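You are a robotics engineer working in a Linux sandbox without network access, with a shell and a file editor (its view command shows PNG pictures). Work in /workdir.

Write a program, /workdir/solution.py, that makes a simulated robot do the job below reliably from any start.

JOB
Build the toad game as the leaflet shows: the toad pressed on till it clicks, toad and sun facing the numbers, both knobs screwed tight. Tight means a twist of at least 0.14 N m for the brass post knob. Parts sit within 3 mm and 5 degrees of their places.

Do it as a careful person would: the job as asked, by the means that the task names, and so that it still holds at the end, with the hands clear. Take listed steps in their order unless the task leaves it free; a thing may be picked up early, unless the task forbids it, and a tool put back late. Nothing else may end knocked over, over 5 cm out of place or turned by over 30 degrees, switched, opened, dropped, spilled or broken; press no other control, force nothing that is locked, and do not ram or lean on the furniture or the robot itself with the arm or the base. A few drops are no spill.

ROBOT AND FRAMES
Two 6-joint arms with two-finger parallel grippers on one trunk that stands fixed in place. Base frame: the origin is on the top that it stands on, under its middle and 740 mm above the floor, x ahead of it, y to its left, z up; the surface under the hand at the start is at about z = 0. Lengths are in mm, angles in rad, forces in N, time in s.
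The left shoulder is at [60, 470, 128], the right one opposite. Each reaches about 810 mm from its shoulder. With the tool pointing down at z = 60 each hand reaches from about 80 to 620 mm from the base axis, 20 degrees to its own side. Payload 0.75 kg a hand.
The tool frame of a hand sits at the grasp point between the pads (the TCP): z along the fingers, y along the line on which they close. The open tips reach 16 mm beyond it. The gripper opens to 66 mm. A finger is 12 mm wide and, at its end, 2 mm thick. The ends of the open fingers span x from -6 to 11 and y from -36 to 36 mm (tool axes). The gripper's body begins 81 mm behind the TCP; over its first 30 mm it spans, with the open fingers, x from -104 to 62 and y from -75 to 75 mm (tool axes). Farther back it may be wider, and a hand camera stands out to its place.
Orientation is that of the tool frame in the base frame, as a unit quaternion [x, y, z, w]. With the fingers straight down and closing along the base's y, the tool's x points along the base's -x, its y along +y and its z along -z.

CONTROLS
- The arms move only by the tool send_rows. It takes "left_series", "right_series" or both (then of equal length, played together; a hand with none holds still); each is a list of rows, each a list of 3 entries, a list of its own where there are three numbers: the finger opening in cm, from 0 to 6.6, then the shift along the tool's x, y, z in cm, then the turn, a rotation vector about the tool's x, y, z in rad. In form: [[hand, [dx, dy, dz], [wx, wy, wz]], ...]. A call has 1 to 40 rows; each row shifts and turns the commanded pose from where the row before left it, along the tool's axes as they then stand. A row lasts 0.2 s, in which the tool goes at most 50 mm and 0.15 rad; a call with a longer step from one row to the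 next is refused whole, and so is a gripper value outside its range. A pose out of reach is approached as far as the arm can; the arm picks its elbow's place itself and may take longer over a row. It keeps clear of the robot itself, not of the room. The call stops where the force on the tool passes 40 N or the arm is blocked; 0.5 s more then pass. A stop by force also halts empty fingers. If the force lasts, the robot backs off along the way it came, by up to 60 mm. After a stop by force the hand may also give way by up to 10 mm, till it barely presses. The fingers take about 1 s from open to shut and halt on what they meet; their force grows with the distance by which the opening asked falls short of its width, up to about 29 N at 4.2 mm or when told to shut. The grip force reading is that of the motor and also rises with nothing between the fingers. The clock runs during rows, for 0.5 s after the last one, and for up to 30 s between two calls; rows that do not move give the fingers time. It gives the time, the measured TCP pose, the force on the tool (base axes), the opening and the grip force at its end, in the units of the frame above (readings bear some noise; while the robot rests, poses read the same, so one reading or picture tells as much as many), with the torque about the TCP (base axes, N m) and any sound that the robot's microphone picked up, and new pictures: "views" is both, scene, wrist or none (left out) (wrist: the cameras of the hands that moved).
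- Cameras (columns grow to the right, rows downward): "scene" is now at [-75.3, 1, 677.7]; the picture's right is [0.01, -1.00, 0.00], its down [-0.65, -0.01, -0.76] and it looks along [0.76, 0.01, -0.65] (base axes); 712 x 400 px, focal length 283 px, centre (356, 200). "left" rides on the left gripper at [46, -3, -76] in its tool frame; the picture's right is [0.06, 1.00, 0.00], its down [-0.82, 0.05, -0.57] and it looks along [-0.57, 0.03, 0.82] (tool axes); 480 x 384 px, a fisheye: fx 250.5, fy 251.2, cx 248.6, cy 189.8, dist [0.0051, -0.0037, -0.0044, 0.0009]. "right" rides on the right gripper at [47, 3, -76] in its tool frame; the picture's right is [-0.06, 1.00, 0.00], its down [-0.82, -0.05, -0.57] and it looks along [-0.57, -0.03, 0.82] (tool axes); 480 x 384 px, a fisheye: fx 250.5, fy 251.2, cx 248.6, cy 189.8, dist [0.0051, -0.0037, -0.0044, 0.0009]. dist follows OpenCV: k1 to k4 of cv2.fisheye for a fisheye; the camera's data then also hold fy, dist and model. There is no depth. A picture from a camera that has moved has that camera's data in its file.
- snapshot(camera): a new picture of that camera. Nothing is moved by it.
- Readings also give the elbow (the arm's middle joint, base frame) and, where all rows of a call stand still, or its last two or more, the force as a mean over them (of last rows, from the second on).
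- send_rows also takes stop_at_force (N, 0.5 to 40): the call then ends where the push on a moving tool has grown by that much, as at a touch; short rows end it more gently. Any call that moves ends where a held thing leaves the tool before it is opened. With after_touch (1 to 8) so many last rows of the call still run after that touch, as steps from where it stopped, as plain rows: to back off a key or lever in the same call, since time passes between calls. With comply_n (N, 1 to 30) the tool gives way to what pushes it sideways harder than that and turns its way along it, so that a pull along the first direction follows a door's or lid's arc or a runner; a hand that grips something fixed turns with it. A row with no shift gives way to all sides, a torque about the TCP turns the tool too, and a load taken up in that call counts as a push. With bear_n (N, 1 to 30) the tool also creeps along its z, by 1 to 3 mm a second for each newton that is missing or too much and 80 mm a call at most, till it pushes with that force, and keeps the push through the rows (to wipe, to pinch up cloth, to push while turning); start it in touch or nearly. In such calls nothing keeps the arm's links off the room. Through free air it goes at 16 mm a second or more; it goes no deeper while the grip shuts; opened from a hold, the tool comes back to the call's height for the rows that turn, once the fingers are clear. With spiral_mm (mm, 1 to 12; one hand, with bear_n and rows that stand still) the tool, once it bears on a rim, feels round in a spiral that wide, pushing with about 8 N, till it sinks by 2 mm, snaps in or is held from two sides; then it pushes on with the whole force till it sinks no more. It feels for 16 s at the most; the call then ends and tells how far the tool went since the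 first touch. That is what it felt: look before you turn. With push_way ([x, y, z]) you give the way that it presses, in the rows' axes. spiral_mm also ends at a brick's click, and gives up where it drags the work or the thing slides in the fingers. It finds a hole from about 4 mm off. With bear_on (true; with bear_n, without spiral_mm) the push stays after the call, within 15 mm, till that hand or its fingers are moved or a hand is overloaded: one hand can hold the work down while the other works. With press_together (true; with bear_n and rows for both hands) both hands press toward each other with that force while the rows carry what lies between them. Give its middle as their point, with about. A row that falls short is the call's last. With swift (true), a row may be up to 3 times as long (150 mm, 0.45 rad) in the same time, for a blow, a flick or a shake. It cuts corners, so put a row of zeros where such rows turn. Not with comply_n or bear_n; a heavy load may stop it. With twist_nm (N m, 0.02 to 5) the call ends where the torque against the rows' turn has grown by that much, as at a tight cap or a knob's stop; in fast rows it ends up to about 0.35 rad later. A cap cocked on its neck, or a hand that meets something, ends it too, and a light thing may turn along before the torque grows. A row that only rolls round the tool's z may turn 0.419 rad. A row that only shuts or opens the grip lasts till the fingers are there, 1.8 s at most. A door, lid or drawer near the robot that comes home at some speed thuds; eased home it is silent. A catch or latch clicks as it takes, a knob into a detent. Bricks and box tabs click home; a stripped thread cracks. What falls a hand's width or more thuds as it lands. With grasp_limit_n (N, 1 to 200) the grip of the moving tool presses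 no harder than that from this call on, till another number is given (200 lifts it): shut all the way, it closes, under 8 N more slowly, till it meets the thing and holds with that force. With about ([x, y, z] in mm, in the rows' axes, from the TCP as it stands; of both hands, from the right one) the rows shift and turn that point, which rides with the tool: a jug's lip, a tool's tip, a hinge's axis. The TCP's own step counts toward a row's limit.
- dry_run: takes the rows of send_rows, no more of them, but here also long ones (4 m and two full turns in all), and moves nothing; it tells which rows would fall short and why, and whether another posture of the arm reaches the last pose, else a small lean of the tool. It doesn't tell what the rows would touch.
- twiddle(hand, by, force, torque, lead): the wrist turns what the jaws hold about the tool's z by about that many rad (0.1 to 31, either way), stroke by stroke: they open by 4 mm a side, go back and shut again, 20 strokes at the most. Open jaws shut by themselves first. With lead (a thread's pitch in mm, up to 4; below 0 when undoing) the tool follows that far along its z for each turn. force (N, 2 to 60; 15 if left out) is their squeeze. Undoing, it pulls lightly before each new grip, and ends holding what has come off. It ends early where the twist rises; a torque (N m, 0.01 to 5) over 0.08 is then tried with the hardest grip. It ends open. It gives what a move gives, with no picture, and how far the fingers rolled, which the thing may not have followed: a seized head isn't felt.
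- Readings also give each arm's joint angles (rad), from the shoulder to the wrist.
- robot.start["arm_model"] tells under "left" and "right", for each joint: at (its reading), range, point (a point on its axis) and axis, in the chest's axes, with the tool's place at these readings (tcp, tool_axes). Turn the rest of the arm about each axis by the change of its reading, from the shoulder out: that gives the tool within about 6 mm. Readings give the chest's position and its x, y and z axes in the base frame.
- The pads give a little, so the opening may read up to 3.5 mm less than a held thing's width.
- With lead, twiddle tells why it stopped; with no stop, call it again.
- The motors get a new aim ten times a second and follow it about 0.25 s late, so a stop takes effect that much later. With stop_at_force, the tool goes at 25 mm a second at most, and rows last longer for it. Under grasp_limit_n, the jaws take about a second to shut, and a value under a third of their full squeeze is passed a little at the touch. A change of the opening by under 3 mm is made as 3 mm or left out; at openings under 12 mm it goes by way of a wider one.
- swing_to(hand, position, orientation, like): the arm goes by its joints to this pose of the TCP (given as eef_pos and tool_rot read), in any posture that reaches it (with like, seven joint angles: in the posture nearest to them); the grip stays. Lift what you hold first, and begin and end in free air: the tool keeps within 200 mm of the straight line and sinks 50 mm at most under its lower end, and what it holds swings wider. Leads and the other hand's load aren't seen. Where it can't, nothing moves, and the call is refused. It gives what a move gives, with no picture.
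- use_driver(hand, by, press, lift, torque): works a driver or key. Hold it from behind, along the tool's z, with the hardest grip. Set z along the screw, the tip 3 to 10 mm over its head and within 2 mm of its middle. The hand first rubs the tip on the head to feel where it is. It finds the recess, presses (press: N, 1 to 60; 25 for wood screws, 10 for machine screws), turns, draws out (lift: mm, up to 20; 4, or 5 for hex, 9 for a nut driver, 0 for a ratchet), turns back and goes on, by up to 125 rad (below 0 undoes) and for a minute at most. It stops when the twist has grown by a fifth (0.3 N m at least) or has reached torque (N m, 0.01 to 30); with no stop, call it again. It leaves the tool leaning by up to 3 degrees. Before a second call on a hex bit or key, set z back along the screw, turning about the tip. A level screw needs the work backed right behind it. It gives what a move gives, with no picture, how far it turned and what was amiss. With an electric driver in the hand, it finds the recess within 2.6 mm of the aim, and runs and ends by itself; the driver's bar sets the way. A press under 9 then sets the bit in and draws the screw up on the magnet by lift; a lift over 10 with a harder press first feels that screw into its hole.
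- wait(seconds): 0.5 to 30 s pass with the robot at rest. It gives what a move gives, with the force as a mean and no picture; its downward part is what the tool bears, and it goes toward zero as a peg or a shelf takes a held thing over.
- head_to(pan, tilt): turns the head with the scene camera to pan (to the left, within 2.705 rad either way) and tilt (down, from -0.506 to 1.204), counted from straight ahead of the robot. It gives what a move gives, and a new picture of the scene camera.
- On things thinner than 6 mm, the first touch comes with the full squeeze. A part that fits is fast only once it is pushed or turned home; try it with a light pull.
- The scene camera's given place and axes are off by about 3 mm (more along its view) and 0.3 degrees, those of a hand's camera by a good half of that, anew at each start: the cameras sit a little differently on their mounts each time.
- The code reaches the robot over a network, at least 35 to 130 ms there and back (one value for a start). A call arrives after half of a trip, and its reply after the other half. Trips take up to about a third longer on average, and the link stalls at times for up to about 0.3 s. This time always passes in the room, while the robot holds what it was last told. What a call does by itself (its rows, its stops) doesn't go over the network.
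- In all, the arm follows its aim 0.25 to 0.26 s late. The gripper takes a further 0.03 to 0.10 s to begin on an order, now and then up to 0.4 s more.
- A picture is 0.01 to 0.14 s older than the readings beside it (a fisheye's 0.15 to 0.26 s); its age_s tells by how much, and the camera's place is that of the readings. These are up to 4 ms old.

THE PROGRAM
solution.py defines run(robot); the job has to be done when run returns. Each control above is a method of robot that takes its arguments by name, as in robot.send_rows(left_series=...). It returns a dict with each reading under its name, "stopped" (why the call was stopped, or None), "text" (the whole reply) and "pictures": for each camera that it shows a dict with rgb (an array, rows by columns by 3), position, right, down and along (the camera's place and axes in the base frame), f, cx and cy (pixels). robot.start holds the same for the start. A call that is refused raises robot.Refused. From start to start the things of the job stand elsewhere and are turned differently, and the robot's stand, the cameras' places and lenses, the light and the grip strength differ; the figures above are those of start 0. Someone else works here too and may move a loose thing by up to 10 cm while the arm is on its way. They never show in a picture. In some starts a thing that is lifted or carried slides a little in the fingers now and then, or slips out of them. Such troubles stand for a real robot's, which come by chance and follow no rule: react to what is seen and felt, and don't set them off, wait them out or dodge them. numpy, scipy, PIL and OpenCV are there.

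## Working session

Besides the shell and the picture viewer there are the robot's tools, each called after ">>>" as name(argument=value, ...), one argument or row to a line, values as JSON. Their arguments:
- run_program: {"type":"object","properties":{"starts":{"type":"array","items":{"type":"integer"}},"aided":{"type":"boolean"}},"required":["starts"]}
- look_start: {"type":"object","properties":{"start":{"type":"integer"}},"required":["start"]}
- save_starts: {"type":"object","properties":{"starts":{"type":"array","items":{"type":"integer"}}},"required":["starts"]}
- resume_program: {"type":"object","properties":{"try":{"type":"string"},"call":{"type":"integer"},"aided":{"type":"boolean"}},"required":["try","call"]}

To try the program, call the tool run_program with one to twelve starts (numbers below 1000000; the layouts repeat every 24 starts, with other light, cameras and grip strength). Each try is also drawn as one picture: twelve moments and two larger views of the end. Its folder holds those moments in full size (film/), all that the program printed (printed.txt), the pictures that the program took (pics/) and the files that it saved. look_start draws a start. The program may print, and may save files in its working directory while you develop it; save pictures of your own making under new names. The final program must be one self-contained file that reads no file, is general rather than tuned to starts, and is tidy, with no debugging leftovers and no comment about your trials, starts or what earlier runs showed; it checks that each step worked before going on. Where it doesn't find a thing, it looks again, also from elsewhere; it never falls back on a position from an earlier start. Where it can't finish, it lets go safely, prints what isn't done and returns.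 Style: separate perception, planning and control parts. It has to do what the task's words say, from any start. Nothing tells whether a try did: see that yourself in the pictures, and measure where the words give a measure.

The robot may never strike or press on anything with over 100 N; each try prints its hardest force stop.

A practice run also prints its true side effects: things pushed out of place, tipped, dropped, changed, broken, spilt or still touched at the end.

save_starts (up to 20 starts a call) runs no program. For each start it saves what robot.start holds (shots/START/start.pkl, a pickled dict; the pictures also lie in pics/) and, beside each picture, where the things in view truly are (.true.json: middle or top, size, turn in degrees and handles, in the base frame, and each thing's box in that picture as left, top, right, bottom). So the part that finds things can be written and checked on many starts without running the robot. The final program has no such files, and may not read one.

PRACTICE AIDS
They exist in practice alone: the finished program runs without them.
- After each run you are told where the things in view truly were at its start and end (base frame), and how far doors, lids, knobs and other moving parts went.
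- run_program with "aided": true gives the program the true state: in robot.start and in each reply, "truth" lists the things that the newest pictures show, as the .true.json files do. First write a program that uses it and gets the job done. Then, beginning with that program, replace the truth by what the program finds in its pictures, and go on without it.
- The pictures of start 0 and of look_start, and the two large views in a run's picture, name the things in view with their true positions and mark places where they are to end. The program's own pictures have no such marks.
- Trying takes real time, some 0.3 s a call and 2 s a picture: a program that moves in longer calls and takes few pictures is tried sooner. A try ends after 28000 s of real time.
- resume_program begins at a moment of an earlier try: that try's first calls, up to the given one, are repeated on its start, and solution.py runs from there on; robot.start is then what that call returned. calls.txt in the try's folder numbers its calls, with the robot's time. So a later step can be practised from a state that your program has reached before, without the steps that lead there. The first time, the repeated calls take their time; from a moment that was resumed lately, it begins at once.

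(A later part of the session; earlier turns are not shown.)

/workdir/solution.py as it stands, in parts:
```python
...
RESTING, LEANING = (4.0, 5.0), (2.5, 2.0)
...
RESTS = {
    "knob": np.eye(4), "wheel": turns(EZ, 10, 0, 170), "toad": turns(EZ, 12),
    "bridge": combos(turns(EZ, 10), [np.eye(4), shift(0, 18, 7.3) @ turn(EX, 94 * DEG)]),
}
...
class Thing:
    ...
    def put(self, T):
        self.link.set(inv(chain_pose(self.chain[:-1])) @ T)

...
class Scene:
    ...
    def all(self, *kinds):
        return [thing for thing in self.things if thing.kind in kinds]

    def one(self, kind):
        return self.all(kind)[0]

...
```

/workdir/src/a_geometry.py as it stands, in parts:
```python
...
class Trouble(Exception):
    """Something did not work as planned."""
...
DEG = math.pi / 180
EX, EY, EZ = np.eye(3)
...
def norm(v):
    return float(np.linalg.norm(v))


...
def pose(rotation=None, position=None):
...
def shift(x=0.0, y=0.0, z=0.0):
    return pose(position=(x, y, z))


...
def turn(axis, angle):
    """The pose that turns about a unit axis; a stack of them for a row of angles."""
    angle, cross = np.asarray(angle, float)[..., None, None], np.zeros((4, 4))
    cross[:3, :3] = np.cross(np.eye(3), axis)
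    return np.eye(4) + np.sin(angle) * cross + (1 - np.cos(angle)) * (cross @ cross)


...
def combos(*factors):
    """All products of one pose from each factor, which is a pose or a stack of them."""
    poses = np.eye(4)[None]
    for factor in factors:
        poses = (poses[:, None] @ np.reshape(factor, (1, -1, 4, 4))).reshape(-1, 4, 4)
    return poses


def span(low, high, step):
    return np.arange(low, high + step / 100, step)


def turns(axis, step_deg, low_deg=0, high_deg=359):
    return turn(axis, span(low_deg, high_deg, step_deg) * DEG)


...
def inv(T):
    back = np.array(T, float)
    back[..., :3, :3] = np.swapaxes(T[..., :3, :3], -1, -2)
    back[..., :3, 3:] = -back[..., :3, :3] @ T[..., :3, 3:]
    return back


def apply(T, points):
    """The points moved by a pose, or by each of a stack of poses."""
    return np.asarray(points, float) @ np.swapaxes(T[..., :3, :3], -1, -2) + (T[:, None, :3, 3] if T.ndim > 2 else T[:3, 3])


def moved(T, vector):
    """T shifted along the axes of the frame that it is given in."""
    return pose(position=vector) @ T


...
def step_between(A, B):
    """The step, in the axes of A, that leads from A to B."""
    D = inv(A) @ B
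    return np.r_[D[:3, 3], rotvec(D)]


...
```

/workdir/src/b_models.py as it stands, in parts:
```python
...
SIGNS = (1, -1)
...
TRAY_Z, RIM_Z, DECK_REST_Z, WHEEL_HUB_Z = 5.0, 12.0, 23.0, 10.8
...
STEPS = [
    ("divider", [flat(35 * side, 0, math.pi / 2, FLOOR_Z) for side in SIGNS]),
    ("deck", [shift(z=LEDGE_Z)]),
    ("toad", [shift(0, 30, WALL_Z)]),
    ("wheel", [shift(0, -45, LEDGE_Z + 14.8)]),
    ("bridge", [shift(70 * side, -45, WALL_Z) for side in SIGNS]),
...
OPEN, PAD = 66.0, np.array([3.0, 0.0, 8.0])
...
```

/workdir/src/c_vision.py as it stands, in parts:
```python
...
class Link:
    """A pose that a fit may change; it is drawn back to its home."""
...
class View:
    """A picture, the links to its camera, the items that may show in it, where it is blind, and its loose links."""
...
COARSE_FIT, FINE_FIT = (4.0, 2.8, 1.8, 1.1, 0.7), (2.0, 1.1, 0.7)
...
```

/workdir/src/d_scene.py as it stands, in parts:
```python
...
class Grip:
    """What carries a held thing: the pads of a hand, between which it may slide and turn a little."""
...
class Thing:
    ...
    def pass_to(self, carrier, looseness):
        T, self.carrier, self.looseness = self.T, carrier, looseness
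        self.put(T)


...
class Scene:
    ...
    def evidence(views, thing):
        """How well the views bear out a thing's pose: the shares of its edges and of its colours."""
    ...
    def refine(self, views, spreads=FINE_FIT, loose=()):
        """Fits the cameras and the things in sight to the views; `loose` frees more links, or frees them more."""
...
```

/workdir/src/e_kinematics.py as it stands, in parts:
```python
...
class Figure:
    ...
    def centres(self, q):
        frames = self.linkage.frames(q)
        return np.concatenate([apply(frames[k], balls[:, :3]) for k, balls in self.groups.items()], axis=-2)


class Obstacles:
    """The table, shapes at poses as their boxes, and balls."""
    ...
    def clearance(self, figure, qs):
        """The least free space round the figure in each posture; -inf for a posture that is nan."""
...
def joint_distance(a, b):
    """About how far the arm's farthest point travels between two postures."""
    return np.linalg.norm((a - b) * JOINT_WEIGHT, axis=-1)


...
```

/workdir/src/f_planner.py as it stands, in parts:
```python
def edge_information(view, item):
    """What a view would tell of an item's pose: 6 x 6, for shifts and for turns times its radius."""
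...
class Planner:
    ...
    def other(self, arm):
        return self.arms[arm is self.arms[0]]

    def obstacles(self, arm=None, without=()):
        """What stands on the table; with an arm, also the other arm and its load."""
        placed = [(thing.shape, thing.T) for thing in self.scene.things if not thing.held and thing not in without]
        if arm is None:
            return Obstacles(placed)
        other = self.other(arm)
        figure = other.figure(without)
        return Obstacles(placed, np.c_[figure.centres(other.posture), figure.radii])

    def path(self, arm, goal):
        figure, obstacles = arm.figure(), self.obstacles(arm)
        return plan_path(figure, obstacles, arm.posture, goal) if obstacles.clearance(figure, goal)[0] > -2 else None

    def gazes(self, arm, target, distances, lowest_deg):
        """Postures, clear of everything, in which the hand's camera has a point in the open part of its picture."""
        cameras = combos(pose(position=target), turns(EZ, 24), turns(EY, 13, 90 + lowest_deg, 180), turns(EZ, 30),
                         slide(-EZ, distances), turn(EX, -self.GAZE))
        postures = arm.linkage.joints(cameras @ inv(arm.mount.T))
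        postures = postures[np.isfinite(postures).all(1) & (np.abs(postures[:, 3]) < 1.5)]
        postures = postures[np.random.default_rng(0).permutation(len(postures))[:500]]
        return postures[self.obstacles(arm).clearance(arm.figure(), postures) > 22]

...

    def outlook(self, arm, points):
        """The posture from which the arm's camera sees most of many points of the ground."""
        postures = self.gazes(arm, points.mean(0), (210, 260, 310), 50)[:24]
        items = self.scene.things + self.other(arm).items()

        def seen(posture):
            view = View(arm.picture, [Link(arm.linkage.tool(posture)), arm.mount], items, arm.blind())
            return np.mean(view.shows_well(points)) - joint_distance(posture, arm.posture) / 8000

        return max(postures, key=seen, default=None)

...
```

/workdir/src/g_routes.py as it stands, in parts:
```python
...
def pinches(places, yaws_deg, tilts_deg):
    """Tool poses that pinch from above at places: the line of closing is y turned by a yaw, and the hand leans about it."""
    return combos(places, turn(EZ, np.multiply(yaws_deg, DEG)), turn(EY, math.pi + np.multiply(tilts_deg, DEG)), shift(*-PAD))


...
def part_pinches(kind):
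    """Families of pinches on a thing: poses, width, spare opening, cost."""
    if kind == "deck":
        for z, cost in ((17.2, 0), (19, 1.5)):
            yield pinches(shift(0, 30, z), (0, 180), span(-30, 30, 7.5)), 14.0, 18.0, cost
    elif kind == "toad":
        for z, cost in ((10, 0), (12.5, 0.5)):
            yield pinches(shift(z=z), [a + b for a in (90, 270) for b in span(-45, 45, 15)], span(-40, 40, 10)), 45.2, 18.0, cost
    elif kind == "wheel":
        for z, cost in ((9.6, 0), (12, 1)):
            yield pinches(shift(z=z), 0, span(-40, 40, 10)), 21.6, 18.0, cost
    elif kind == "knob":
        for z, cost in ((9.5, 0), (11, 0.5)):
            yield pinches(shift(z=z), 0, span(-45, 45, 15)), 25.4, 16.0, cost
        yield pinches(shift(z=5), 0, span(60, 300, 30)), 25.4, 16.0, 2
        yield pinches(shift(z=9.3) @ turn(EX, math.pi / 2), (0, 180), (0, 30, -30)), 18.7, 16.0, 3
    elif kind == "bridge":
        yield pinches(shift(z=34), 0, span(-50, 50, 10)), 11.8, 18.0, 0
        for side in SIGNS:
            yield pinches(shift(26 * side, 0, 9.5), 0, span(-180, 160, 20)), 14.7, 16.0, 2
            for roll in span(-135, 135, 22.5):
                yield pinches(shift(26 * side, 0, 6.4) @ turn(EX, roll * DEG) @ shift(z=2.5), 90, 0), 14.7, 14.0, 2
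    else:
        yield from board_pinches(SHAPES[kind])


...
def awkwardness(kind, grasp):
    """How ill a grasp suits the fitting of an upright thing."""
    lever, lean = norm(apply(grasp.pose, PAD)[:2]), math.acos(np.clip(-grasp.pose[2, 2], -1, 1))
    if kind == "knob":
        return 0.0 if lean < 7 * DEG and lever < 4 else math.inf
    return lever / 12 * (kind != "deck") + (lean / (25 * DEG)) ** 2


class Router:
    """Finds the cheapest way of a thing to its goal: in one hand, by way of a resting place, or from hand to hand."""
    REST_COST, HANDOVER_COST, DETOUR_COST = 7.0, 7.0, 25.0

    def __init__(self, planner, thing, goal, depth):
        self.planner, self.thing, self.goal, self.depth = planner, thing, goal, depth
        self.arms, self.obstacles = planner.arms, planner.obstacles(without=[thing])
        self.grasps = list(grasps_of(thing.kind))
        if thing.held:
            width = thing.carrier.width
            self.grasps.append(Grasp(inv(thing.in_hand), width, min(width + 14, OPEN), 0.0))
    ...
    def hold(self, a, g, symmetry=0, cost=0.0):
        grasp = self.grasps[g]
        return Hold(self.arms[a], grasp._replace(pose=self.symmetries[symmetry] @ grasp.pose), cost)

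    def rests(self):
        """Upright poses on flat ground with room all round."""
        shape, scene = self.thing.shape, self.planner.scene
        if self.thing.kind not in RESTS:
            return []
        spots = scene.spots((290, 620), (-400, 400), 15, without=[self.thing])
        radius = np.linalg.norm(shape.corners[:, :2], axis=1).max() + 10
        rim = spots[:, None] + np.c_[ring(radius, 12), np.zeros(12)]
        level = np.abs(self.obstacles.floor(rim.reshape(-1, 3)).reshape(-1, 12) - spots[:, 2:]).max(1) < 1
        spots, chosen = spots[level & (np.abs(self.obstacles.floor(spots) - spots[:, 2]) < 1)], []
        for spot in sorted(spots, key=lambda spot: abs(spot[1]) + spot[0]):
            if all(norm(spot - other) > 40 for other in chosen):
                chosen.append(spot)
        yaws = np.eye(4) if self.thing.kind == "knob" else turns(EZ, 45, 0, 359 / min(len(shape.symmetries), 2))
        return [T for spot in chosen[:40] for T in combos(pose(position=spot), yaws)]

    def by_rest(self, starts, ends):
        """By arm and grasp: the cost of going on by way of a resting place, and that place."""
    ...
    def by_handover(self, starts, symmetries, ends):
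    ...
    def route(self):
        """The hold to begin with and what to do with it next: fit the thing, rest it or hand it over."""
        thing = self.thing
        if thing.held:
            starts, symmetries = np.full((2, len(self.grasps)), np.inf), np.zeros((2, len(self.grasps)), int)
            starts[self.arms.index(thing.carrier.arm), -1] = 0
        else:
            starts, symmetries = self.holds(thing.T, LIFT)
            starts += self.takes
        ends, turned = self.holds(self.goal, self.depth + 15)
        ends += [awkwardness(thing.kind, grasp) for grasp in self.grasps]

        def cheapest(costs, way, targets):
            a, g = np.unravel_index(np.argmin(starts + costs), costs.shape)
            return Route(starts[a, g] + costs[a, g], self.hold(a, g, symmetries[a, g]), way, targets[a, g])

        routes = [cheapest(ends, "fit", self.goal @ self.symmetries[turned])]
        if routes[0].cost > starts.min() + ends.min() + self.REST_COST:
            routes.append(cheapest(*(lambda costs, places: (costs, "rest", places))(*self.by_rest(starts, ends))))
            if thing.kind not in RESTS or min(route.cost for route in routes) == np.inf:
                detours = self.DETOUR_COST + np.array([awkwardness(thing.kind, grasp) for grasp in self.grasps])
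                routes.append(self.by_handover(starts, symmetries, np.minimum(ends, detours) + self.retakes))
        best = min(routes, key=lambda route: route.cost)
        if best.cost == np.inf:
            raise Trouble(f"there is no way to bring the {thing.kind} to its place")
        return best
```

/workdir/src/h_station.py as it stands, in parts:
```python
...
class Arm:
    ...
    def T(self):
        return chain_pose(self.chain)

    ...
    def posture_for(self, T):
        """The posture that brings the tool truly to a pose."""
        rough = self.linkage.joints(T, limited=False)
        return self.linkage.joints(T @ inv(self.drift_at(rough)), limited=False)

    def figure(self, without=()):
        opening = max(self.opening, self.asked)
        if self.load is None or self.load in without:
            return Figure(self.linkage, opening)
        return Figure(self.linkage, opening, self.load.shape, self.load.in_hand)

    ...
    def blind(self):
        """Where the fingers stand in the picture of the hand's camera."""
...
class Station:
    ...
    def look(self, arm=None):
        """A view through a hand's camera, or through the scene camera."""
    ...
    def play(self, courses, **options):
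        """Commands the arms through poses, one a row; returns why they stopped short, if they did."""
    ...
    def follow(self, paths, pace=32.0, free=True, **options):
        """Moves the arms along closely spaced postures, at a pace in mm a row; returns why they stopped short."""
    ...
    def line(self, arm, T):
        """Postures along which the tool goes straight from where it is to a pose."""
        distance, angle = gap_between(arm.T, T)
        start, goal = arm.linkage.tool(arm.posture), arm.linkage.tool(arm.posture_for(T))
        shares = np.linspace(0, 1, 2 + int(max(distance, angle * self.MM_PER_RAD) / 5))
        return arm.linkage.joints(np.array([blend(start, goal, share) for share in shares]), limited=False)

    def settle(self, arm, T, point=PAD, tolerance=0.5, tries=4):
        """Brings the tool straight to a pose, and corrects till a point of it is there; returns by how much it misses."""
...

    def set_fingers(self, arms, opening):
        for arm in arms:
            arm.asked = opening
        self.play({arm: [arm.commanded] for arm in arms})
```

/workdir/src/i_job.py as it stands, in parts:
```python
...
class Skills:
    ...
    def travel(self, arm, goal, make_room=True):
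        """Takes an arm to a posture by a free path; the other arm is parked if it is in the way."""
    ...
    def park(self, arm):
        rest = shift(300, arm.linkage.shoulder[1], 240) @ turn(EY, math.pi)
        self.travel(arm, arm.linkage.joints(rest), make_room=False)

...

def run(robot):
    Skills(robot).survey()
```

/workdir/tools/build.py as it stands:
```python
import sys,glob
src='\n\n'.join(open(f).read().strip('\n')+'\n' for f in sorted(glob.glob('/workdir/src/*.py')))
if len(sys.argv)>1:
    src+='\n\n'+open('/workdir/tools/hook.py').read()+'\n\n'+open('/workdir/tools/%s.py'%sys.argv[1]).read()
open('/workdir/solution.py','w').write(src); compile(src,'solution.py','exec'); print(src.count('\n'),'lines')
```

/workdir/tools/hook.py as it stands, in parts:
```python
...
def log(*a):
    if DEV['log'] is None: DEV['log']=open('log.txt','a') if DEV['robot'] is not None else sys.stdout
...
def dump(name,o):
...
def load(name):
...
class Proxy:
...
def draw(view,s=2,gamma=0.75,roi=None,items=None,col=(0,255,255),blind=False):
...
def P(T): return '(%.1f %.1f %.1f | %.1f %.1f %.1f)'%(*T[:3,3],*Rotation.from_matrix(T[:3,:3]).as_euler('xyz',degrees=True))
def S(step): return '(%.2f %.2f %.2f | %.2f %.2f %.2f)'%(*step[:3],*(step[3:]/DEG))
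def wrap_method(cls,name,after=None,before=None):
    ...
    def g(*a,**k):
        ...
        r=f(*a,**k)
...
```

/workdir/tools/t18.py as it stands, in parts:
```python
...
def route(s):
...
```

```bash
cd /workdir && python3 - <<'EOF'
def sub(f,a,b,n=1):
    s=open(f).read(); assert a in s,(f,a); open(f,'w').write(s.replace(a,b,n))
f='src/g_routes.py'
sub(f,'''        for z, cost in ((9.6, 0), (12, 1)):
            yield pinches(shift(z=z), 0, span(-40, 40, 10)), 21.6, 18.0, cost
''','''        for z, roll, cost in ((9.6, 0, 0), (12, 0, 1), (13, 12, 2.5), (13, -12, 2.5)):
            yield pinches(shift(z=z) @ turn(EX, roll * DEG), 0, span(-40, 40, 10)), 21.6, 18.0, cost
        yield pinches(shift(z=WHEEL_HUB_Z) @ turn(EX, math.pi / 4) @ shift(z=11), (0, 180), span(-20, 20, 10)), 2.8, 13.0, 2
''')
sub(f,'''        for z, cost in ((9.5, 0), (11, 0.5)):
            yield pinches(shift(z=z), 0, span(-45, 45, 15)), 25.4, 16.0, cost
''','''        for z, cost in ((9.5, 0), (11.5, 0.5)):
            yield pinches(shift(z=z), 0, span(-50, 50, 10)), 25.4, 16.0, cost
''')
sub(f,'''        yield pinches(shift(z=34), 0, span(-50, 50, 10)), 11.8, 18.0, 0
        for side in SIGNS:
            yield pinches(shift(26 * side, 0, 9.5), 0, span(-180, 160, 20)), 14.7, 16.0, 2
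            for roll in span(-135, 135, 22.5):
                yield pinches(shift(26 * side, 0, 6.4) @ turn(EX, roll * DEG) @ shift(z=2.5), 90, 0), 14.7, 14.0, 2
''','''        yield pinches(shift(z=33), 0, span(-50, 50, 10)), 11.8, 18.0, 0
        for side, back in itertools.product(SIGNS, (2.5, 5.5)):
            foot = shift(26 * side, 0, 6.4)
            yield combos(foot, turns(EY, 20), pinches(shift(z=back), 0, 0)), 14.7, 16.0, 1.5 + back / 5
            yield combos(foot, turns(EZ, 45, -45, 45), turns(EX, 15, -150, 150), pinches(shift(z=back), 90, 0)), 14.7, 14.0, 1.5 + back / 5
''')
sub(f,'''            if all(norm(spot - other) > 40 for other in chosen):''','''            if all(norm(spot - other) > 14 + 0.12 * abs(spot[1]) + 20 * (spot[2] < 30) for other in chosen):''')
sub(f,'chosen[:40]','chosen[:70]')
sub(f,'[:25]:','[:60]:')
sub(f,'''            routes.append(cheapest(*(lambda costs, places: (costs, "rest", places))(*self.by_rest(starts, ends))))
            if thing.kind not in RESTS or min(route.cost for route in routes) == np.inf:
                detours = self.DETOUR_COST + np.array([awkwardness(thing.kind, grasp) for grasp in self.grasps])
                routes.append(self.by_handover(starts, symmetries, np.minimum(ends, detours) + self.retakes))
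''','''            leans = np.array([1 + grasp.pose[2, 2] for grasp in self.grasps])
            detours = np.minimum(ends, self.DETOUR_COST + 4 * leans + np.minimum(ends.min(1, keepdims=True), self.DETOUR_COST))
            routes.append(cheapest("rest", *self.by_rest(starts, detours)))
            routes.append(self.by_handover(starts, symmetries, detours + self.retakes))
''')
sub(f,'def cheapest(costs, way, targets):','def cheapest(way, costs, targets):')
sub(f,'cheapest(ends, "fit", self','cheapest("fit", ends, self')
sub(f,'7.0, 7.0, 25.0','7.0, 7.0, 14.0')
EOF
time python3 tools/t18.py `seq 0 23` | cut -c1-330
```

```text
0 11 ['divi:l fit 1.2', 'divi:l hand over 11.2/r fit 2.2', 'deck:r fit 2.5', 'toad:r fit 3.1', 'whee:r fit 4.9', 'brid:l fit 2.9', 'brid:l fit 6.9', 'sun :l fit 1.4', 'side:l fit 0.6', 'side:l hand over 9.9/r fit 0.7', 'knob:r rest 15.0/l fit 1.8', 'knob:r fit 2.2']
bridge (688.0 287.0 0.0 | 0.0 0.0 79.0) starts [0 0] [27  0] ends [ 0 28] rests 120
    (365.0 20.0 64.0 | 0.0 0.0 0.0) [17  6] [77 58] inf 3.1418617891658127
    (410.0 20.0 64.0 | 0.0 0.0 0.0) [17  9] [64 53] inf 3.6322932947351783
    (365.0 -115.0 64.0 | 0.0 0.0 0.0) [ 0 22] [26 73] inf 1.1073266706856888
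    (395.0 -130.0 64.0 | 0.0 0.0 0.0) [ 0 22] [24 67] inf 1.1187394299020095
    (455.0 -115.0 64.0 | 0.0 0.0 0.0) [ 0 27] [19 67] inf 1.3875031428641948
1 -45 ['divi:l fit 6.4', 'divi:l hand over 10.3/r fit 0.7', 'deck:r fit 0.9', 'toad:r fit 2.5', 'whee:r fit 3.3', 'brid:l fit 8.4', 'brid:FAIL', 'sun :l fit 2.7', 'side:l fit 1.2', 'side:l hand over 9.8/r fit 0.6', 'knob:r rest 25.7/l rest 10.3/l fit 1.1', 'knob:r fit 0.7']
divider (536.0 255.0 5.0 | 0.0 0.0 90.0) starts [62  0] [69  0] ends [0 0] rests 0
2 -43 ['divi:FAIL', 'divi:l hand over 10.3/r fit 0.7', 'deck:r fit 1.0', 'toad:r fit 3.1', 'whee:r fit 3.1', 'brid:l fit 8.4', 'brid:l hand over 14.0/r fit 1.9', 'sun :l fit 6.1', 'side:l fit 1.1', 'side:l hand over 9.8/r fit 0.5', 'knob:r rest 25.9/l rest 9.9/l fit 0.9', 'knob:r fit 2.4']
3 -44 ['divi:l fit 5.8', 'divi:l hand over 10.2/r fit 0.7', 'deck:r fit 1.0', 'toad:r fit 2.5', 'whee:r fit 3.1', 'brid:l fit 8.4', 'brid:l rest 10.9/r fit 1.2', 'sun :l fit 2.7', 'side:l fit 1.2', 'side:l hand over 10.1/r fit 0.3', 'knob:r rest 25.7/l rest 10.3/l fit 1.1', 'knob:r rest 9.7/r fit 0.9']
bridge (716.0 344.0 -1.0 | 0.0 0.0 75.0) starts [0 0] [21  0] ends [ 8 17] rests 128
    (365.0 -10.0 64.0 | 0.0 0.0 0.0) [ 7 21] [72 76] inf 3.4666570928605243
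    (410.0 -10.0 64.0 | 0.0 0.0 0.0) [ 4 18] [57 59] inf 3.453282457919947
    (365.0 125.0 64.0 | 0.0 0.0 0.0) [20  0] [73 26] inf 7.966056418717965
    (395.0 140.0 64.0 | 0.0 0.0 0.0) [16  0] [67 19] inf 10.731341642093248
    (455.0 125.0 64.0 | 0.0 0.0 0.0) [13  0] [67 17] inf 4.805520083818418
4 55 ['divi:l fit 0.9', 'divi:l fit 3.4', 'deck:r fit 4.6', 'toad:r fit 5.0', 'whee:r rest 14.9/l fit 3.2', 'brid:l fit 5.7', 'brid:FAIL', 'sun :l fit 0.9', 'side:l fit 0.3', 'side:l hand over 10.4/r fit 1.2', 'knob:r rest 25.4/l rest 10.0/l fit 0.8', 'knob:r fit 1.1']
5 56 ['divi:l fit 0.9', 'divi:l fit 2.4', 'deck:r fit 4.7', 'toad:r rest 11.5/l fit 2.2', 'whee:r fit 7.5', 'brid:l fit 5.7', 'brid:l fit 4.6', 'sun :l fit 0.9', 'side:l fit 0.3', 'side:l hand over 10.5/r fit 1.3', 'knob:r rest 25.4/l rest 10.0/l fit 0.8', 'knob:r fit 1.2']
6 60 ['divi:l fit 0.8', 'divi:l fit 2.1', 'deck:r fit 4.8', 'toad:r fit 5.2', 'whee:r rest 14.4/l fit 3.2', 'brid:l fit 5.7', 'brid:l fit 4.9', 'sun :l fit 0.8', 'side:l fit 0.3', 'side:l hand over 10.5/r fit 1.3', 'knob:r rest 25.4/l rest 10.1/l fit 0.8', 'knob:r fit 1.7']
bridge (681.0 400.0 0.0 | 0.0 0.0 -90.0) starts [0 0] [35  0] ends [ 2 21] rests 116
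    (365.0 -55.0 64.0 | 0.0 0.0 0.0) [ 4 23] [52 77] inf 2.005072513278466
    (365.0 80.0 64.0 | 0.0 0.0 0.0) [18  0] [73 40] inf inf
    (410.0 -55.0 64.0 | 0.0 0.0 0.0) [ 2 24] [46 68] inf 2.1189177327390296
    (395.0 95.0 64.0 | 0.0 0.0 0.0) [20  0] [71 30] inf inf
    (485.0 95.0 64.0 | 0.0 0.0 0.0) [5 0] [66 16] inf inf
7 12 ['divi:l fit 1.4', 'divi:l fit 9.2', 'deck:r fit 2.5', 'toad:r fit 3.4', 'whee:r fit 6.8', 'brid:l fit 6.8', 'brid:FAIL', 'sun :l fit 1.4', 'side:l fit 0.6', 'side:l hand over 9.9/r fit 0.7', 'knob:r rest 26.3/l rest 11.1/l fit 0.7', 'knob:r fit 0.8']
8 -45 ['divi:l fit 3.2', 'divi:l hand over 10.0/r fit 0.7', 'deck:r fit 1.0', 'toad:r fit 1.9', 'whee:r fit 2.9', 'brid:l fit 3.6', 'brid:l rest 9.6/r fit 1.7', 'sun :l fit 2.7', 'side:l fit 1.1', 'side:l hand over 9.8/r fit 0.5', 'knob:r rest 25.6/l rest 10.2/l fit 1.0', 'knob:missing']
9 69 ['divi:l fit 0.7', 'divi:l fit 2.1', 'deck:r fit 5.4', 'toad:r rest 11.8/l fit 1.9', 'whee:r rest 13.9/l fit 3.1', 'brid:l fit 8.2', 'brid:l fit 4.0', 'sun :l fit 0.8', 'side:l fit 0.3', 'side:l hand over 10.8/r fit 1.5', 'knob:r rest 25.3/l rest 9.7/l fit 0.7', 'knob:r fit 1.2']
10 50 ['divi:l fit 1.0', 'divi:l fit 3.4', 'deck:r fit 4.5', 'toad:r rest 12.3/l fit 2.4', 'whee:r fit 7.0', 'brid:l fit 8.3', 'brid:l fit 4.9', 'sun :l fit 0.9', 'side:l fit 0.4', 'side:l hand over 10.7/r fit 1.2', 'knob:r rest 25.7/l rest 9.9/l fit 0.7', 'knob:r fit 1.3']
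11 12 ['divi:l fit 1.2', 'divi:l hand over 11.1/r fit 2.2', 'deck:r fit 2.5', 'toad:r fit 3.1', 'whee:r fit 4.7', 'brid:l fit 2.2', 'brid:l fit 7.2', 'sun :l fit 1.4', 'side:l fit 0.6', 'side:l hand over 9.9/r fit 0.7', 'knob:r rest 14.9/l fit 1.7', 'knob:r fit 1.8']
12 6 ['divi:l fit 1.9', 'divi:l hand over 11.4/r fit 1.8', 'deck:r fit 2.2', 'toad:r rest 11.9/r fit 2.8', 'whee:r fit 4.5', 'brid:l fit 4.8', 'brid:l fit 9.7', 'sun :l fit 1.5', 'side:l fit 0.7', 'side:l hand over 9.9/r fit 0.7', 'knob:r rest 14.9/l fit 1.7', 'knob:r fit 1.1']
13 -44 ['divi:l fit 3.2', 'divi:l hand over 10.5/r fit 0.9', 'deck:r fit 0.9', 'toad:r fit 2.8', 'whee:r fit 4.1', 'brid:l fit 8.4', 'brid:l rest 10.1/r fit 1.7', 'sun :l fit 2.7', 'side:l fit 1.1', 'side:l hand over 9.8/r fit 0.6', 'knob:r rest 25.7/l rest 10.2/l fit 1.0', 'knob:r rest 9.8/r fit 0.9']
14 -43 ['divi:l fit 3.1', 'divi:l hand over 10.1/r fit 0.7', 'deck:r fit 1.0', 'toad:r fit 1.9', 'whee:r fit 3.0', 'brid:l fit 4.2', 'brid:l rest 9.4/r fit 1.7', 'sun :l fit 2.7', 'side:l fit 1.1', 'side:l hand over 9.8/r fit 0.6', 'knob:r rest 25.5/l rest 10.1/l fit 0.9', 'knob:r fit 1.1']
15 54 ['divi:l fit 0.9', 'divi:l fit 2.5', 'deck:r fit 4.6', 'toad:r rest 11.8/l fit 2.3', 'whee:r rest 14.2/l fit 3.2', 'brid:l fit 6.7', 'brid:l fit 4.8', 'sun :l fit 1.0', 'side:l fit 0.3', 'side:l hand over 10.4/r fit 1.2', 'knob:r rest 25.3/l rest 9.9/l fit 0.7', 'knob:r fit 4.4']
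bridge (613.0 297.0 5.0 | 0.0 0.0 72.0) starts [0 0] [24  0] ends [29  0] rests 136
    (365.0 5.0 64.0 | 0.0 0.0 0.0) [12 14] [76 72] inf 1.692297788887292
    (380.0 -10.0 64.0 | 0.0 0.0 0.0) [ 8 10] [58 72] inf 2.289448350615623
    (410.0 5.0 64.0 | 0.0 0.0 0.0) [14 11] [58 58] inf 2.290893827183992
    (455.0 5.0 64.0 | 0.0 0.0 0.0) [13 11] [46 46] inf 3.3777417660562437
    (470.0 -10.0 64.0 | 0.0 0.0 0.0) [ 8 12] [41 46] inf 5.037497943199767
    (365.0 140.0 64.0 | 0.0 0.0 0.0) [25  0] [69 24] inf 0.778125354580833
    (410.0 140.0 64.0 | 0.0 0.0 0.0) [23  0] [67 19] inf 0.8117510433649406
16 76 ['divi:l fit 0.6', 'divi:l fit 1.7', 'deck:r fit 6.0', 'toad:r fit 7.0', 'whee:r rest 12.3/l fit 2.7', 'brid:FAIL', 'brid:l fit 3.4', 'sun :l fit 0.8', 'side:l fit 0.3', 'side:l hand over 11.2/r fit 2.2', 'knob:r rest 25.4/l rest 9.7/l fit 0.8', 'knob:r fit 1.9']
17 -50 ['divi:l fit 6.6', 'divi:l hand over 10.4/r fit 0.7', 'deck:r fit 0.9', 'toad:r fit 2.5', 'whee:r fit 3.1', 'brid:l fit 8.6', 'brid:l rest 11.4/r fit 1.1', 'sun :l fit 2.8', 'side:l fit 1.3', 'side:l hand over 9.8/r fit 0.6', 'knob:r rest 25.6/l rest 10.1/l fit 1.0', 'knob:r fit 1.9']
18 40 ['divi:l fit 1.0', 'divi:l fit 4.7', 'deck:r fit 4.3', 'toad:r fit 4.1', 'whee:r fit 6.8', 'brid:l fit 8.2', 'brid:l hand over 14.4/r fit 2.4', 'sun :l fit 1.0', 'side:l fit 0.4', 'side:l hand over 10.2/r fit 0.9', 'knob:r rest 25.7/l rest 10.6/l fit 0.7', 'knob:r rest 10.2/r fit 1.0']
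19 -42 ['divi:l fit 3.3', 'divi:l hand over 11.6/r fit 2.4', 'deck:r fit 1.5', 'toad:r fit 2.5', 'wheel:missing', 'brid:l fit 8.4', 'brid:l rest 12.8/r fit 1.3', 'sun :l fit 2.7', 'side:l fit 1.1', 'side:l hand over 9.8/r fit 0.6', 'knob:r hand over 30.3/l hand over 44.1/r hand over 24.3/l hand over 43.9/r hand over 24.3/l hand 
20 -4 ['divi:l fit 1.6', 'divi:l fit 7.7', 'deck:r fit 1.7', 'toad:r fit 2.7', 'whee:r fit 4.2', 'brid:l fit 6.7', 'brid:l fit 7.6', 'sun :l fit 1.8', 'side:l fit 0.8', 'side:l hand over 10.2/r fit 0.7', 'knob:r rest 13.5/l fit 2.4', 'knob:r fit 1.3']
21 13 ['divi:l fit 1.3', 'divi:l fit 7.9', 'deck:r fit 2.7', 'toad:r fit 3.1', 'whee:r fit 6.1', 'brid:l fit 2.6', 'brid:l fit 6.7', 'sun :l fit 1.4', 'side:l fit 0.6', 'side:l hand over 10.0/r fit 0.7', 'knob:r rest 12.7/l fit 1.4', 'knob:r fit 1.3']
22 -45 ['divi:l fit 6.1', 'divi:l hand over 10.3/r fit 0.7', 'deck:r fit 1.0', 'toad:r fit 2.5', 'whee:r fit 3.2', 'brid:l fit 8.4', 'brid:l rest 10.1/r fit 1.2', 'sun :l fit 2.7', 'side:l fit 1.2', 'side:l hand over 10.1/r fit 0.3', 'knob:r rest 25.6/l rest 10.3/l fit 1.1', 'knob:r fit 4.2']
23 -42 ['divi:l fit 3.1', 'divi:l hand over 10.4/r fit 0.7', 'deck:r fit 1.0', 'toad:r fit 2.6', 'whee:r fit 3.9', 'brid:l fit 8.4', 'brid:l rest 10.5/r fit 1.7', 'sun :l fit 2.6', 'side:l fit 1.1', 'side:l hand over 10.1/r fit 0.3', 'knob:r rest 26.0/l rest 10.1/l fit 1.1', 'knob:r fit 1.2']
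real	3m3.368s
user	3m21.329s
sys	0m5.383s
```

```bash
cd /workdir && python3 - <<'EOF'
def sub(f,a,b,n=1):
    s=open(f).read(); assert a in s,(f,a); open(f,'w').write(s.replace(a,b,n))
f='src/f_planner.py'
sub(f,'''    def obstacles(self, arm=None, without=()):
        """What stands on the table; with an arm, also the other arm and its load."""''','''    def obstacles(self, arm=None, without=(), later=()):
        """What stands on the table; with an arm, also the other arm and its load, now and in later postures."""''')
sub(f,'''        return Obstacles(placed, np.c_[figure.centres(other.posture), figure.radii])''','''        return Obstacles(placed, np.vstack([np.c_[figure.centres(q), figure.radii] for q in (other.posture, *later)]))''')
sub(f,'def gazes(self, arm, target, distances, lowest_deg):','def gazes(self, arm, target, distances, lowest_deg, later=()):')
sub(f,'self.obstacles(arm).clearance(arm.figure(), postures) > 22','self.obstacles(arm, later=later).clearance(arm.figure(), postures) > 22')
sub(f,'''    def outlook(self''','''    def watch_post(self, arm, thing, target, later=(), known=0.0):
        """The posture from which the arm's camera adds most to what is known of a thing and of what lies round a point."""
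        near = 85 + thing.shape.radius * 0.7
        postures = self.gazes(arm, target, (near, near + 30, near + 70), 15, later)
        postures = postures[np.argsort(joint_distance(postures[:150], arm.posture))[:60]]
        items = self.scene.things + self.other(arm).items()

        def gain(posture):
            view = View(arm.picture, [Link(arm.linkage.tool(posture)), arm.mount], items, arm.blind())
            blur = np.trace(np.linalg.inv(np.eye(6) + known + edge_information(view, thing)))
            return -math.log(blur) - joint_distance(posture, arm.posture) / 700

        return max(postures, key=gain, default=None)

    def outlook(self''')
f='src/h_station.py'
sub(f,'''    def set_fingers(self, arms, opening):
        for arm in arms:
            arm.asked = opening
''','''    def relax(self, arm):
        """Takes the strain off a hand that presses on something, without moving it."""
        self.play({arm: [arm.linkage.tool(arm.read - arm.SAG)]})

    def set_fingers(self, arms, opening):
        for arm in arms:
            arm.asked = opening
''')
f='src/i_job.py'
sub(f,'''

def run(robot):''','''
    def glide_to(self, arm, T, pace=16.0):
        if self.station.follow({arm: self.station.line(arm, T)}, pace):
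            raise Trouble(f"the {arm.side} hand met something")

    def check_sight(self, thing, views):
        """Fits a thing, and what is round it, to new views; it must show about where it is thought to be."""
        self.scene.refine(views, COARSE_FIT)
        edges, colours = self.scene.evidence(views, thing)
        return edges > 0.5 and colours > 0.4

    def take(self, thing, hold):
        """Closes a hand on a thing, looking at it twice on the way in."""
        arm, grasp, station, views = hold.arm, hold.grasp, self.station, []
        station.set_fingers([arm], grasp.gape)
        self.travel(arm, arm.posture_for(thing.T @ grasp.pose @ shift(z=-BACK_OFF)))
        for back in (22, 0):
            views.append(station.look(arm))
            if not self.check_sight(thing, views):
                raise Trouble(f"the {thing.kind} is not where it was")
            station.settle(arm, thing.T @ grasp.pose @ shift(z=-back), tolerance=1.5 if back else 0.8, tries=1 if back else 3)
        station.set_fingers([arm], 0)
        if abs(arm.opening - grasp.width + 1) > 3:
            raise Trouble(f"the {thing.kind} was not gripped")
        aside = (arm.T @ shift(y=apply(inv(arm.T) @ thing.T @ grasp.pose, PAD)[1]))[:3, 3] - arm.T[:3, 3]
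        thing.put(moved(thing.T, -aside))
        thing.pass_to(Grip(arm), FAST)
        arm.load = thing

    def let_go(self, arm, opening, carrier=None):
        """Opens a hand and draws it back; its load stays with a carrier."""
        thing, arm.load = arm.load, None
        if thing.held and thing.carrier.arm is arm:
            thing.pass_to(carrier, LEANING)
        self.station.relax(arm)
        self.station.set_fingers([arm], opening)
        self.glide_to(arm, arm.T @ shift(z=-BACK_OFF))

    def pick(self, thing, hold):
        self.take(thing, hold)
        self.glide_to(hold.arm, moved(hold.arm.T, LIFT * EZ))

    def observe(self, thing, target, later=(), count=2):
        """Views of a held thing through the other hand's camera, from so many sides."""
        watcher, views, known = self.planner.other(thing.carrier.arm), [], 0.0
        for _ in range(count):
            posture = self.planner.watch_post(watcher, thing, target, later, known)
            if posture is not None:
                self.travel(watcher, posture, make_room=False)
                views.append(self.station.look(watcher))
                self.scene.refine(views, COARSE_FIT)
                known = known + edge_information(views[-1], thing)
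        return views


def run(robot):''')
EOF
cat >> tools/hook.py <<'EOF'
def resume(robot,path):
    robot=Proxy(robot); J=load('/workdir/runs/'+path); DEV['calls']=int(path.split('/c')[-1]); DEV['t']=robot.start['t']
    for a in J.arms:
        if not hasattr(a,'drift_origin'): a.drift_origin=a.posture
    return J
def mark(J): dump('c%d'%DEV['calls'],J); log('CHECKPOINT')
PICS=[]
def shot(v,label='',thing=None,size=None):
    im=draw(v,2,items=[i for i in v.items if isinstance(i,Thing) and i.kind!='leaflet']); cv2.putText(im,'%d %s'%(DEV['calls'],label),(4,16),0,0.55,(0,255,0),1); cv2.imwrite('v%03d.png'%DEV['calls'],im)
DEPTH={'divider':48,'deck':48,'toad':12,'wheel':10,'bridge':9,'sun board':40,'side board':40,'knob':12.5}
EOF
cat > tools/x_fit.py <<'EOF'
wrap_method(Station,'set_fingers',lambda r,s,arms,o:log('fingers',o,[(a.opening) for a in arms]))
wrap_method(Station,'follow',lambda r,s,paths,*a,**k:[log('  follow',arm.side,r,S(step_between(arm.linkage.tool(p[-1]),arm.linkage.tool(arm.posture))),arm.force) for arm,p in paths.items() if len(paths[arm])<25])
def _cs(r,s,th,views): log('sight',th.kind,r,np.round(s.scene.evidence(views,th),2),P(th.T)); shot(views[-1])
wrap_method(Skills,'check_sight',_cs)
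def off(th,goal): return S(step_between(goal,th.T))
def run(robot):
    J=resume(robot,'013_start0/c44'); st=J.station; cab=J.scene.one('cabinet')
    th=J.scene.all('divider')[0]; place=STEPS[0][1][0]; D=48
    r=Router(J.planner,th,cab.T@place,D).route(); J.park(J.arms[1]); J.pick(th,r.hold); arm=r.hold.arm
    r=Router(J.planner,th,cab.T@place,D).route(); place=inv(cab.T)@r.target
    tool=lambda h:moved(cab.T@place,h*EZ)@inv(th.in_hand)
    J.travel(arm,arm.posture_for(tool(D+15))); log('hover',off(th,cab.T@place))
    views=J.observe(th,apply(cab.T@place,(0,0,D+10)),[arm.posture_for(tool(0))]); log('seen',off(th,cab.T@place),S(step_between(shift(*PAD),th.carrier.link.T)))
    for v in views: DEV['calls']+=1000; shot(v)
    DEV['calls']%=1000; mark(J); w=J.planner.other(arm)
    for h in (D+3,D+3,D-6,D-16,D-26,D-40,-3):
        m=st.settle(arm,tool(h),tolerance=0.3,tries=3 if h>D else 1); log('settled',h,m,off(th,cab.T@place))
        views.append(st.look(w)); J.scene.refine(views[:2]+views[2:][-1:]); log('seen',off(th,cab.T@place),S(step_between(shift(*PAD),th.carrier.link.T))); shot(views[-1])
    J.let_go(arm,18,cab); vs=[st.look(w),st.look(arm)]; J.scene.refine(vs,COARSE_FIT); log('after',off(th,cab.T@place)); shot(vs[0]); mark(J)
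EOF
python3 tools/build.py x_fit
```

```text
2122 lines
```

>>> resume_program(
  try="013_start0",
  call=44,
)

```text
start 0: the program ran to its end; ended at 208 s after 51 calls; force stops 0; side effects: none; picture: runs/014_start0/film.png
truly, at the start (base frame, mm): toad game cabinet middle [525.0, 2.0, 59.0], turned 90.0 degrees; cream sun board middle [357.0, 319.0, 58.0], turned 83.0 degrees; red side board middle [402.0, 314.0, 32.0], turned 83.0 degrees; red side board middle [448.0, 309.0, 32.0], turned 83.0 degrees; pale divider middle [494.0, 303.0, 28.0], turned 83.0 degrees; pale divider middle [539.0, 298.0, 28.0], turned 83.0 degrees; green deck middle [433.0, -282.0, 40.0], turned 89.0 degrees; yellow paddle wheel middle [578.0, -283.0, 16.0], turned 89.0 degrees; chrome bridge middle [585.0, 232.0, 23.0], turned 83.0 degrees; chrome bridge middle [627.0, 351.0, 22.0], turned -53.0 degrees; brass toad middle [582.0, -202.0, 34.0], turned 89.0 degrees; brass post knob middle [498.0, -455.0, 9.0], turned 142.0 degrees; brass post knob middle [621.0, -445.0, 9.0], turned -131.0 degrees; toad game leaflet middle [171.0, 116.0, 133.0], turned 94.0 degrees; grey parts tray middle [483.0, -283.0, 12.0], turned 89.0 degrees; grey parts tray middle [478.0, 305.0, 10.0], turned 83.0 degrees
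truly, at the end (base frame, mm): toad game cabinet middle [432.0, 13.0, 59.0], turned 91.0 degrees; cream sun board middle [356.0, 319.0, 58.0], turned 83.0 degrees; red side board middle [402.0, 314.0, 32.0], turned 83.0 degrees; red side board middle [448.0, 309.0, 32.0], turned 83.0 degrees; pale divider middle [431.0, 48.0, 33.0], turned -179.0 degrees; pale divider middle [539.0, 298.0, 28.0], turned 83.0 degrees; green deck middle [433.0, -282.0, 40.0], turned 89.0 degrees; yellow paddle wheel middle [578.0, -283.0, 16.0], turned 89.0 degrees; chrome bridge middle [585.0, 232.0, 23.0], turned 83.0 degrees; chrome bridge middle [626.0, 351.0, 22.0], turned -52.0 degrees; brass toad middle [582.0, -202.0, 34.0], turned 89.0 degrees; brass post knob middle [498.0, -455.0, 9.0], turned 142.0 degrees; brass post knob middle [621.0, -445.0, 9.0], turned -131.0 degrees; toad game leaflet middle [171.0, 116.0, 133.0], turned 94.0 degrees; grey parts tray middle [483.0, -283.0, 12.0], turned 89.0 degrees; grey parts tray middle [477.0, 305.0, 10.0], turned 83.0 degrees
```

```bash
cd /workdir && cat runs/014_start0/log.txt | cut -c1-200; ls runs/014_start0 runs/014_start0/pics | head -50
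```

```text
[46 147 133] fingers 26.0 [25.8]
[49 152 138] sight divider True [0.93 0.75] (494.2 304.6 5.0 | 0.0 -0.0 83.2)
[50 153 140]   follow left None (0.79 0.01 -0.95 | 0.06 0.21 -0.24) [0.8 0.2 1.9]
[52 154 142] sight divider True [0.95 0.79] (494.0 304.0 5.0 | 0.0 -0.0 82.0)
[53 156 143]   follow left None (0.40 -0.22 -1.14 | 0.09 0.15 0.10) [ 0.5 -0.2  2.6]
[54 157 144]   follow left None (0.60 -0.08 -0.25 | 0.09 0.15 0.10) [0.5 1.5 3.1]
[55 158 145] fingers 0 [4.8]
[56 159 148]   follow left None (-0.88 -0.38 0.18 | 0.01 -0.18 -0.05) [ 0.6  0.  -3.1]
[58 170 163] hover (1.24 0.15 59.15 | -0.43 -0.41 0.08)
[62 180 177]   follow right None (-0.72 0.44 0.24 | -0.18 -0.13 -0.09) [ 3.   1.4 -0.3]
[64 181 180] seen (1.49 -1.20 59.62 | -1.65 0.80 -0.71) (-0.82 -0.04 0.58 | 1.01 0.97 1.00)
[64 181 180] CHECKPOINT
[65 182 181]   follow left None (-1.62 0.31 0.88 | 0.18 -0.04 0.05) [ 6.4 -9.7  1.7]
[66 183 182]   follow left None (0.51 1.61 -1.21 | -0.62 0.16 -0.04) [ 0.5 -1.  -3. ]
[67 184 184]   follow left None (0.12 -0.33 -0.23 | 0.06 -0.16 0.15) [-5.2  7.1 -1.9]
[67 184 184] settled 51 0.41371960510170663 (0.06 -0.40 51.24 | -0.09 -0.16 -0.13)
[69 185 186] seen (-0.39 -0.08 50.79 | -0.25 -0.10 -0.18) (-0.69 -0.01 0.51 | 1.04 1.03 1.07)
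[70 186 188]   follow left None (0.05 0.16 2.08 | 0.09 0.01 0.11) [ 5.2 -8.1 -0.5]
[71 187 189]   follow left None (-2.29 -0.71 1.27 | 0.12 -0.34 -0.00) [ 4.2 -5.2 -1.7]
[72 188 191]   follow left None (-0.20 -0.42 -0.15 | -0.23 -0.22 -0.05) [-6.1  6.4 -3.1]
[72 188 191] settled 51 0.4699999724292282 (0.40 -0.25 51.07 | 0.23 -0.22 -0.02)
[74 189 194] seen (0.08 -0.38 51.18 | 0.49 -0.25 0.18) (-0.75 0.05 0.44 | 0.85 1.00 0.97)
[75 190 196]   follow left None (-0.47 0.66 1.64 | -0.01 0.10 -0.10) [-1.9  0.5  0.9]
[75 190 196] settled 42 1.8149405280184752 (-0.03 0.71 40.32 | 0.03 0.10 0.09)
[77 191 198] seen (-0.59 0.54 39.99 | -0.42 -0.04 0.30) (-0.46 0.09 0.53 | 1.28 0.86 0.83)
[78 193 201]   follow left None (2.14 -0.66 -1.12 | 0.11 -0.05 0.02) [ 6.3 -7.6  0.6]
[78 193 201] settled 32 2.4991074622997465 (-1.76 -0.80 33.58 | -0.11 -0.05 0.00)
[80 194 204] seen (-1.82 -0.74 33.75 | 0.05 -0.23 0.05) (-0.35 0.12 0.45 | 1.17 0.68 0.74)
[81 195 206]   follow left None (0.89 -0.97 1.15 | -0.06 0.22 -0.02) [ 1.2 -0.6  2. ]
[81 195 206] settled 22 1.751992986874054 (-1.30 -0.91 21.10 | 0.06 0.22 0.02)
[83 196 210] seen (-1.59 -0.12 21.33 | 0.01 0.08 0.05) (-0.01 0.20 0.03 | 1.22 0.70 0.74)
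[84 198 213]   follow left None (0.11 0.06 0.63 | -0.03 0.18 0.09) [ 0.7 -0.7  2.3]
[84 198 213] settled 8 0.6350648457948416 (-0.40 0.09 7.44 | 0.01 0.19 -0.10)
[86 199 218] seen (-0.37 0.36 7.50 | -0.11 0.32 -0.28) (0.06 0.23 -0.10 | 1.31 0.82 0.95)
[87 200 221]   follow left None (0.82 0.43 -3.99 | -0.21 0.43 0.29) [-1.1  1.   6.8]
[87 200 221] settled -3 4.138383289257287 (-0.11 0.44 1.12 | 0.13 0.44 -0.32)
[89 202 224] seen (-0.38 0.31 0.96 | -0.19 0.63 -0.34) (0.07 0.25 -0.09 | 1.53 0.94 1.08)
[91 204 229] fingers 18 [17.8]
[92 206 231]   follow left None (1.05 0.90 -2.13 | -0.34 0.14 -0.03) [ 1.6 -0.8 -3.8]
[95 207 234] after (0.08 1.33 0.61 | 1.04 -0.04 -0.06)
[95 207 234] CHECKPOINT
runs/014_start0:
c64.pkl
c95.pkl
calls.txt
film
film.png
log.txt
pics
printed.txt
solution.py
v049.png
v052.png
v069.png
v074.png
v077.png
v080.png
v083.png
v086.png
v089.png
v095.png
v1064.png
v2064.png

runs/014_start0/pics:
061_scene.json
061_scene.png
067_left.json
067_left.png
070_left.json
070_left.png
082_right.json
082_right.png
085_right.json
085_right.png
090_right.json
090_right.png
096_right.json
096_right.png
099_right.json
099_right.png
102_right.json
102_right.png
105_right.json
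105_right.png
109_right.json
109_right.png
112_right.json
112_right.png
117_right.json
117_right.png
```

```bash
cd /workdir && cat > tools/mm.py <<'EOF'
import sys,cv2,numpy as np
d=sys.argv[1]; cols=int(sys.argv[2]); sc=float(sys.argv[3]); ims=[cv2.resize(cv2.imread('/workdir/runs/%s/v%s.png'%(d,n)),None,fx=sc,fy=sc,interpolation=cv2.INTER_AREA) for n in sys.argv[4:]]
h=max(i.shape[0] for i in ims); w=max(i.shape[1] for i in ims); M=np.zeros((-(-len(ims)//cols)*h,cols*w,3),np.uint8)
for k,i in enumerate(ims): M[k//cols*h:k//cols*h+i.shape[0],k%cols*w:k%cols*w+i.shape[1]]=i
cv2.imwrite('/workdir/view/a.png',M)
EOF
python3 tools/mm.py 014_start0 2 0.8 049 052 069 095
```

```text
(no output)
```

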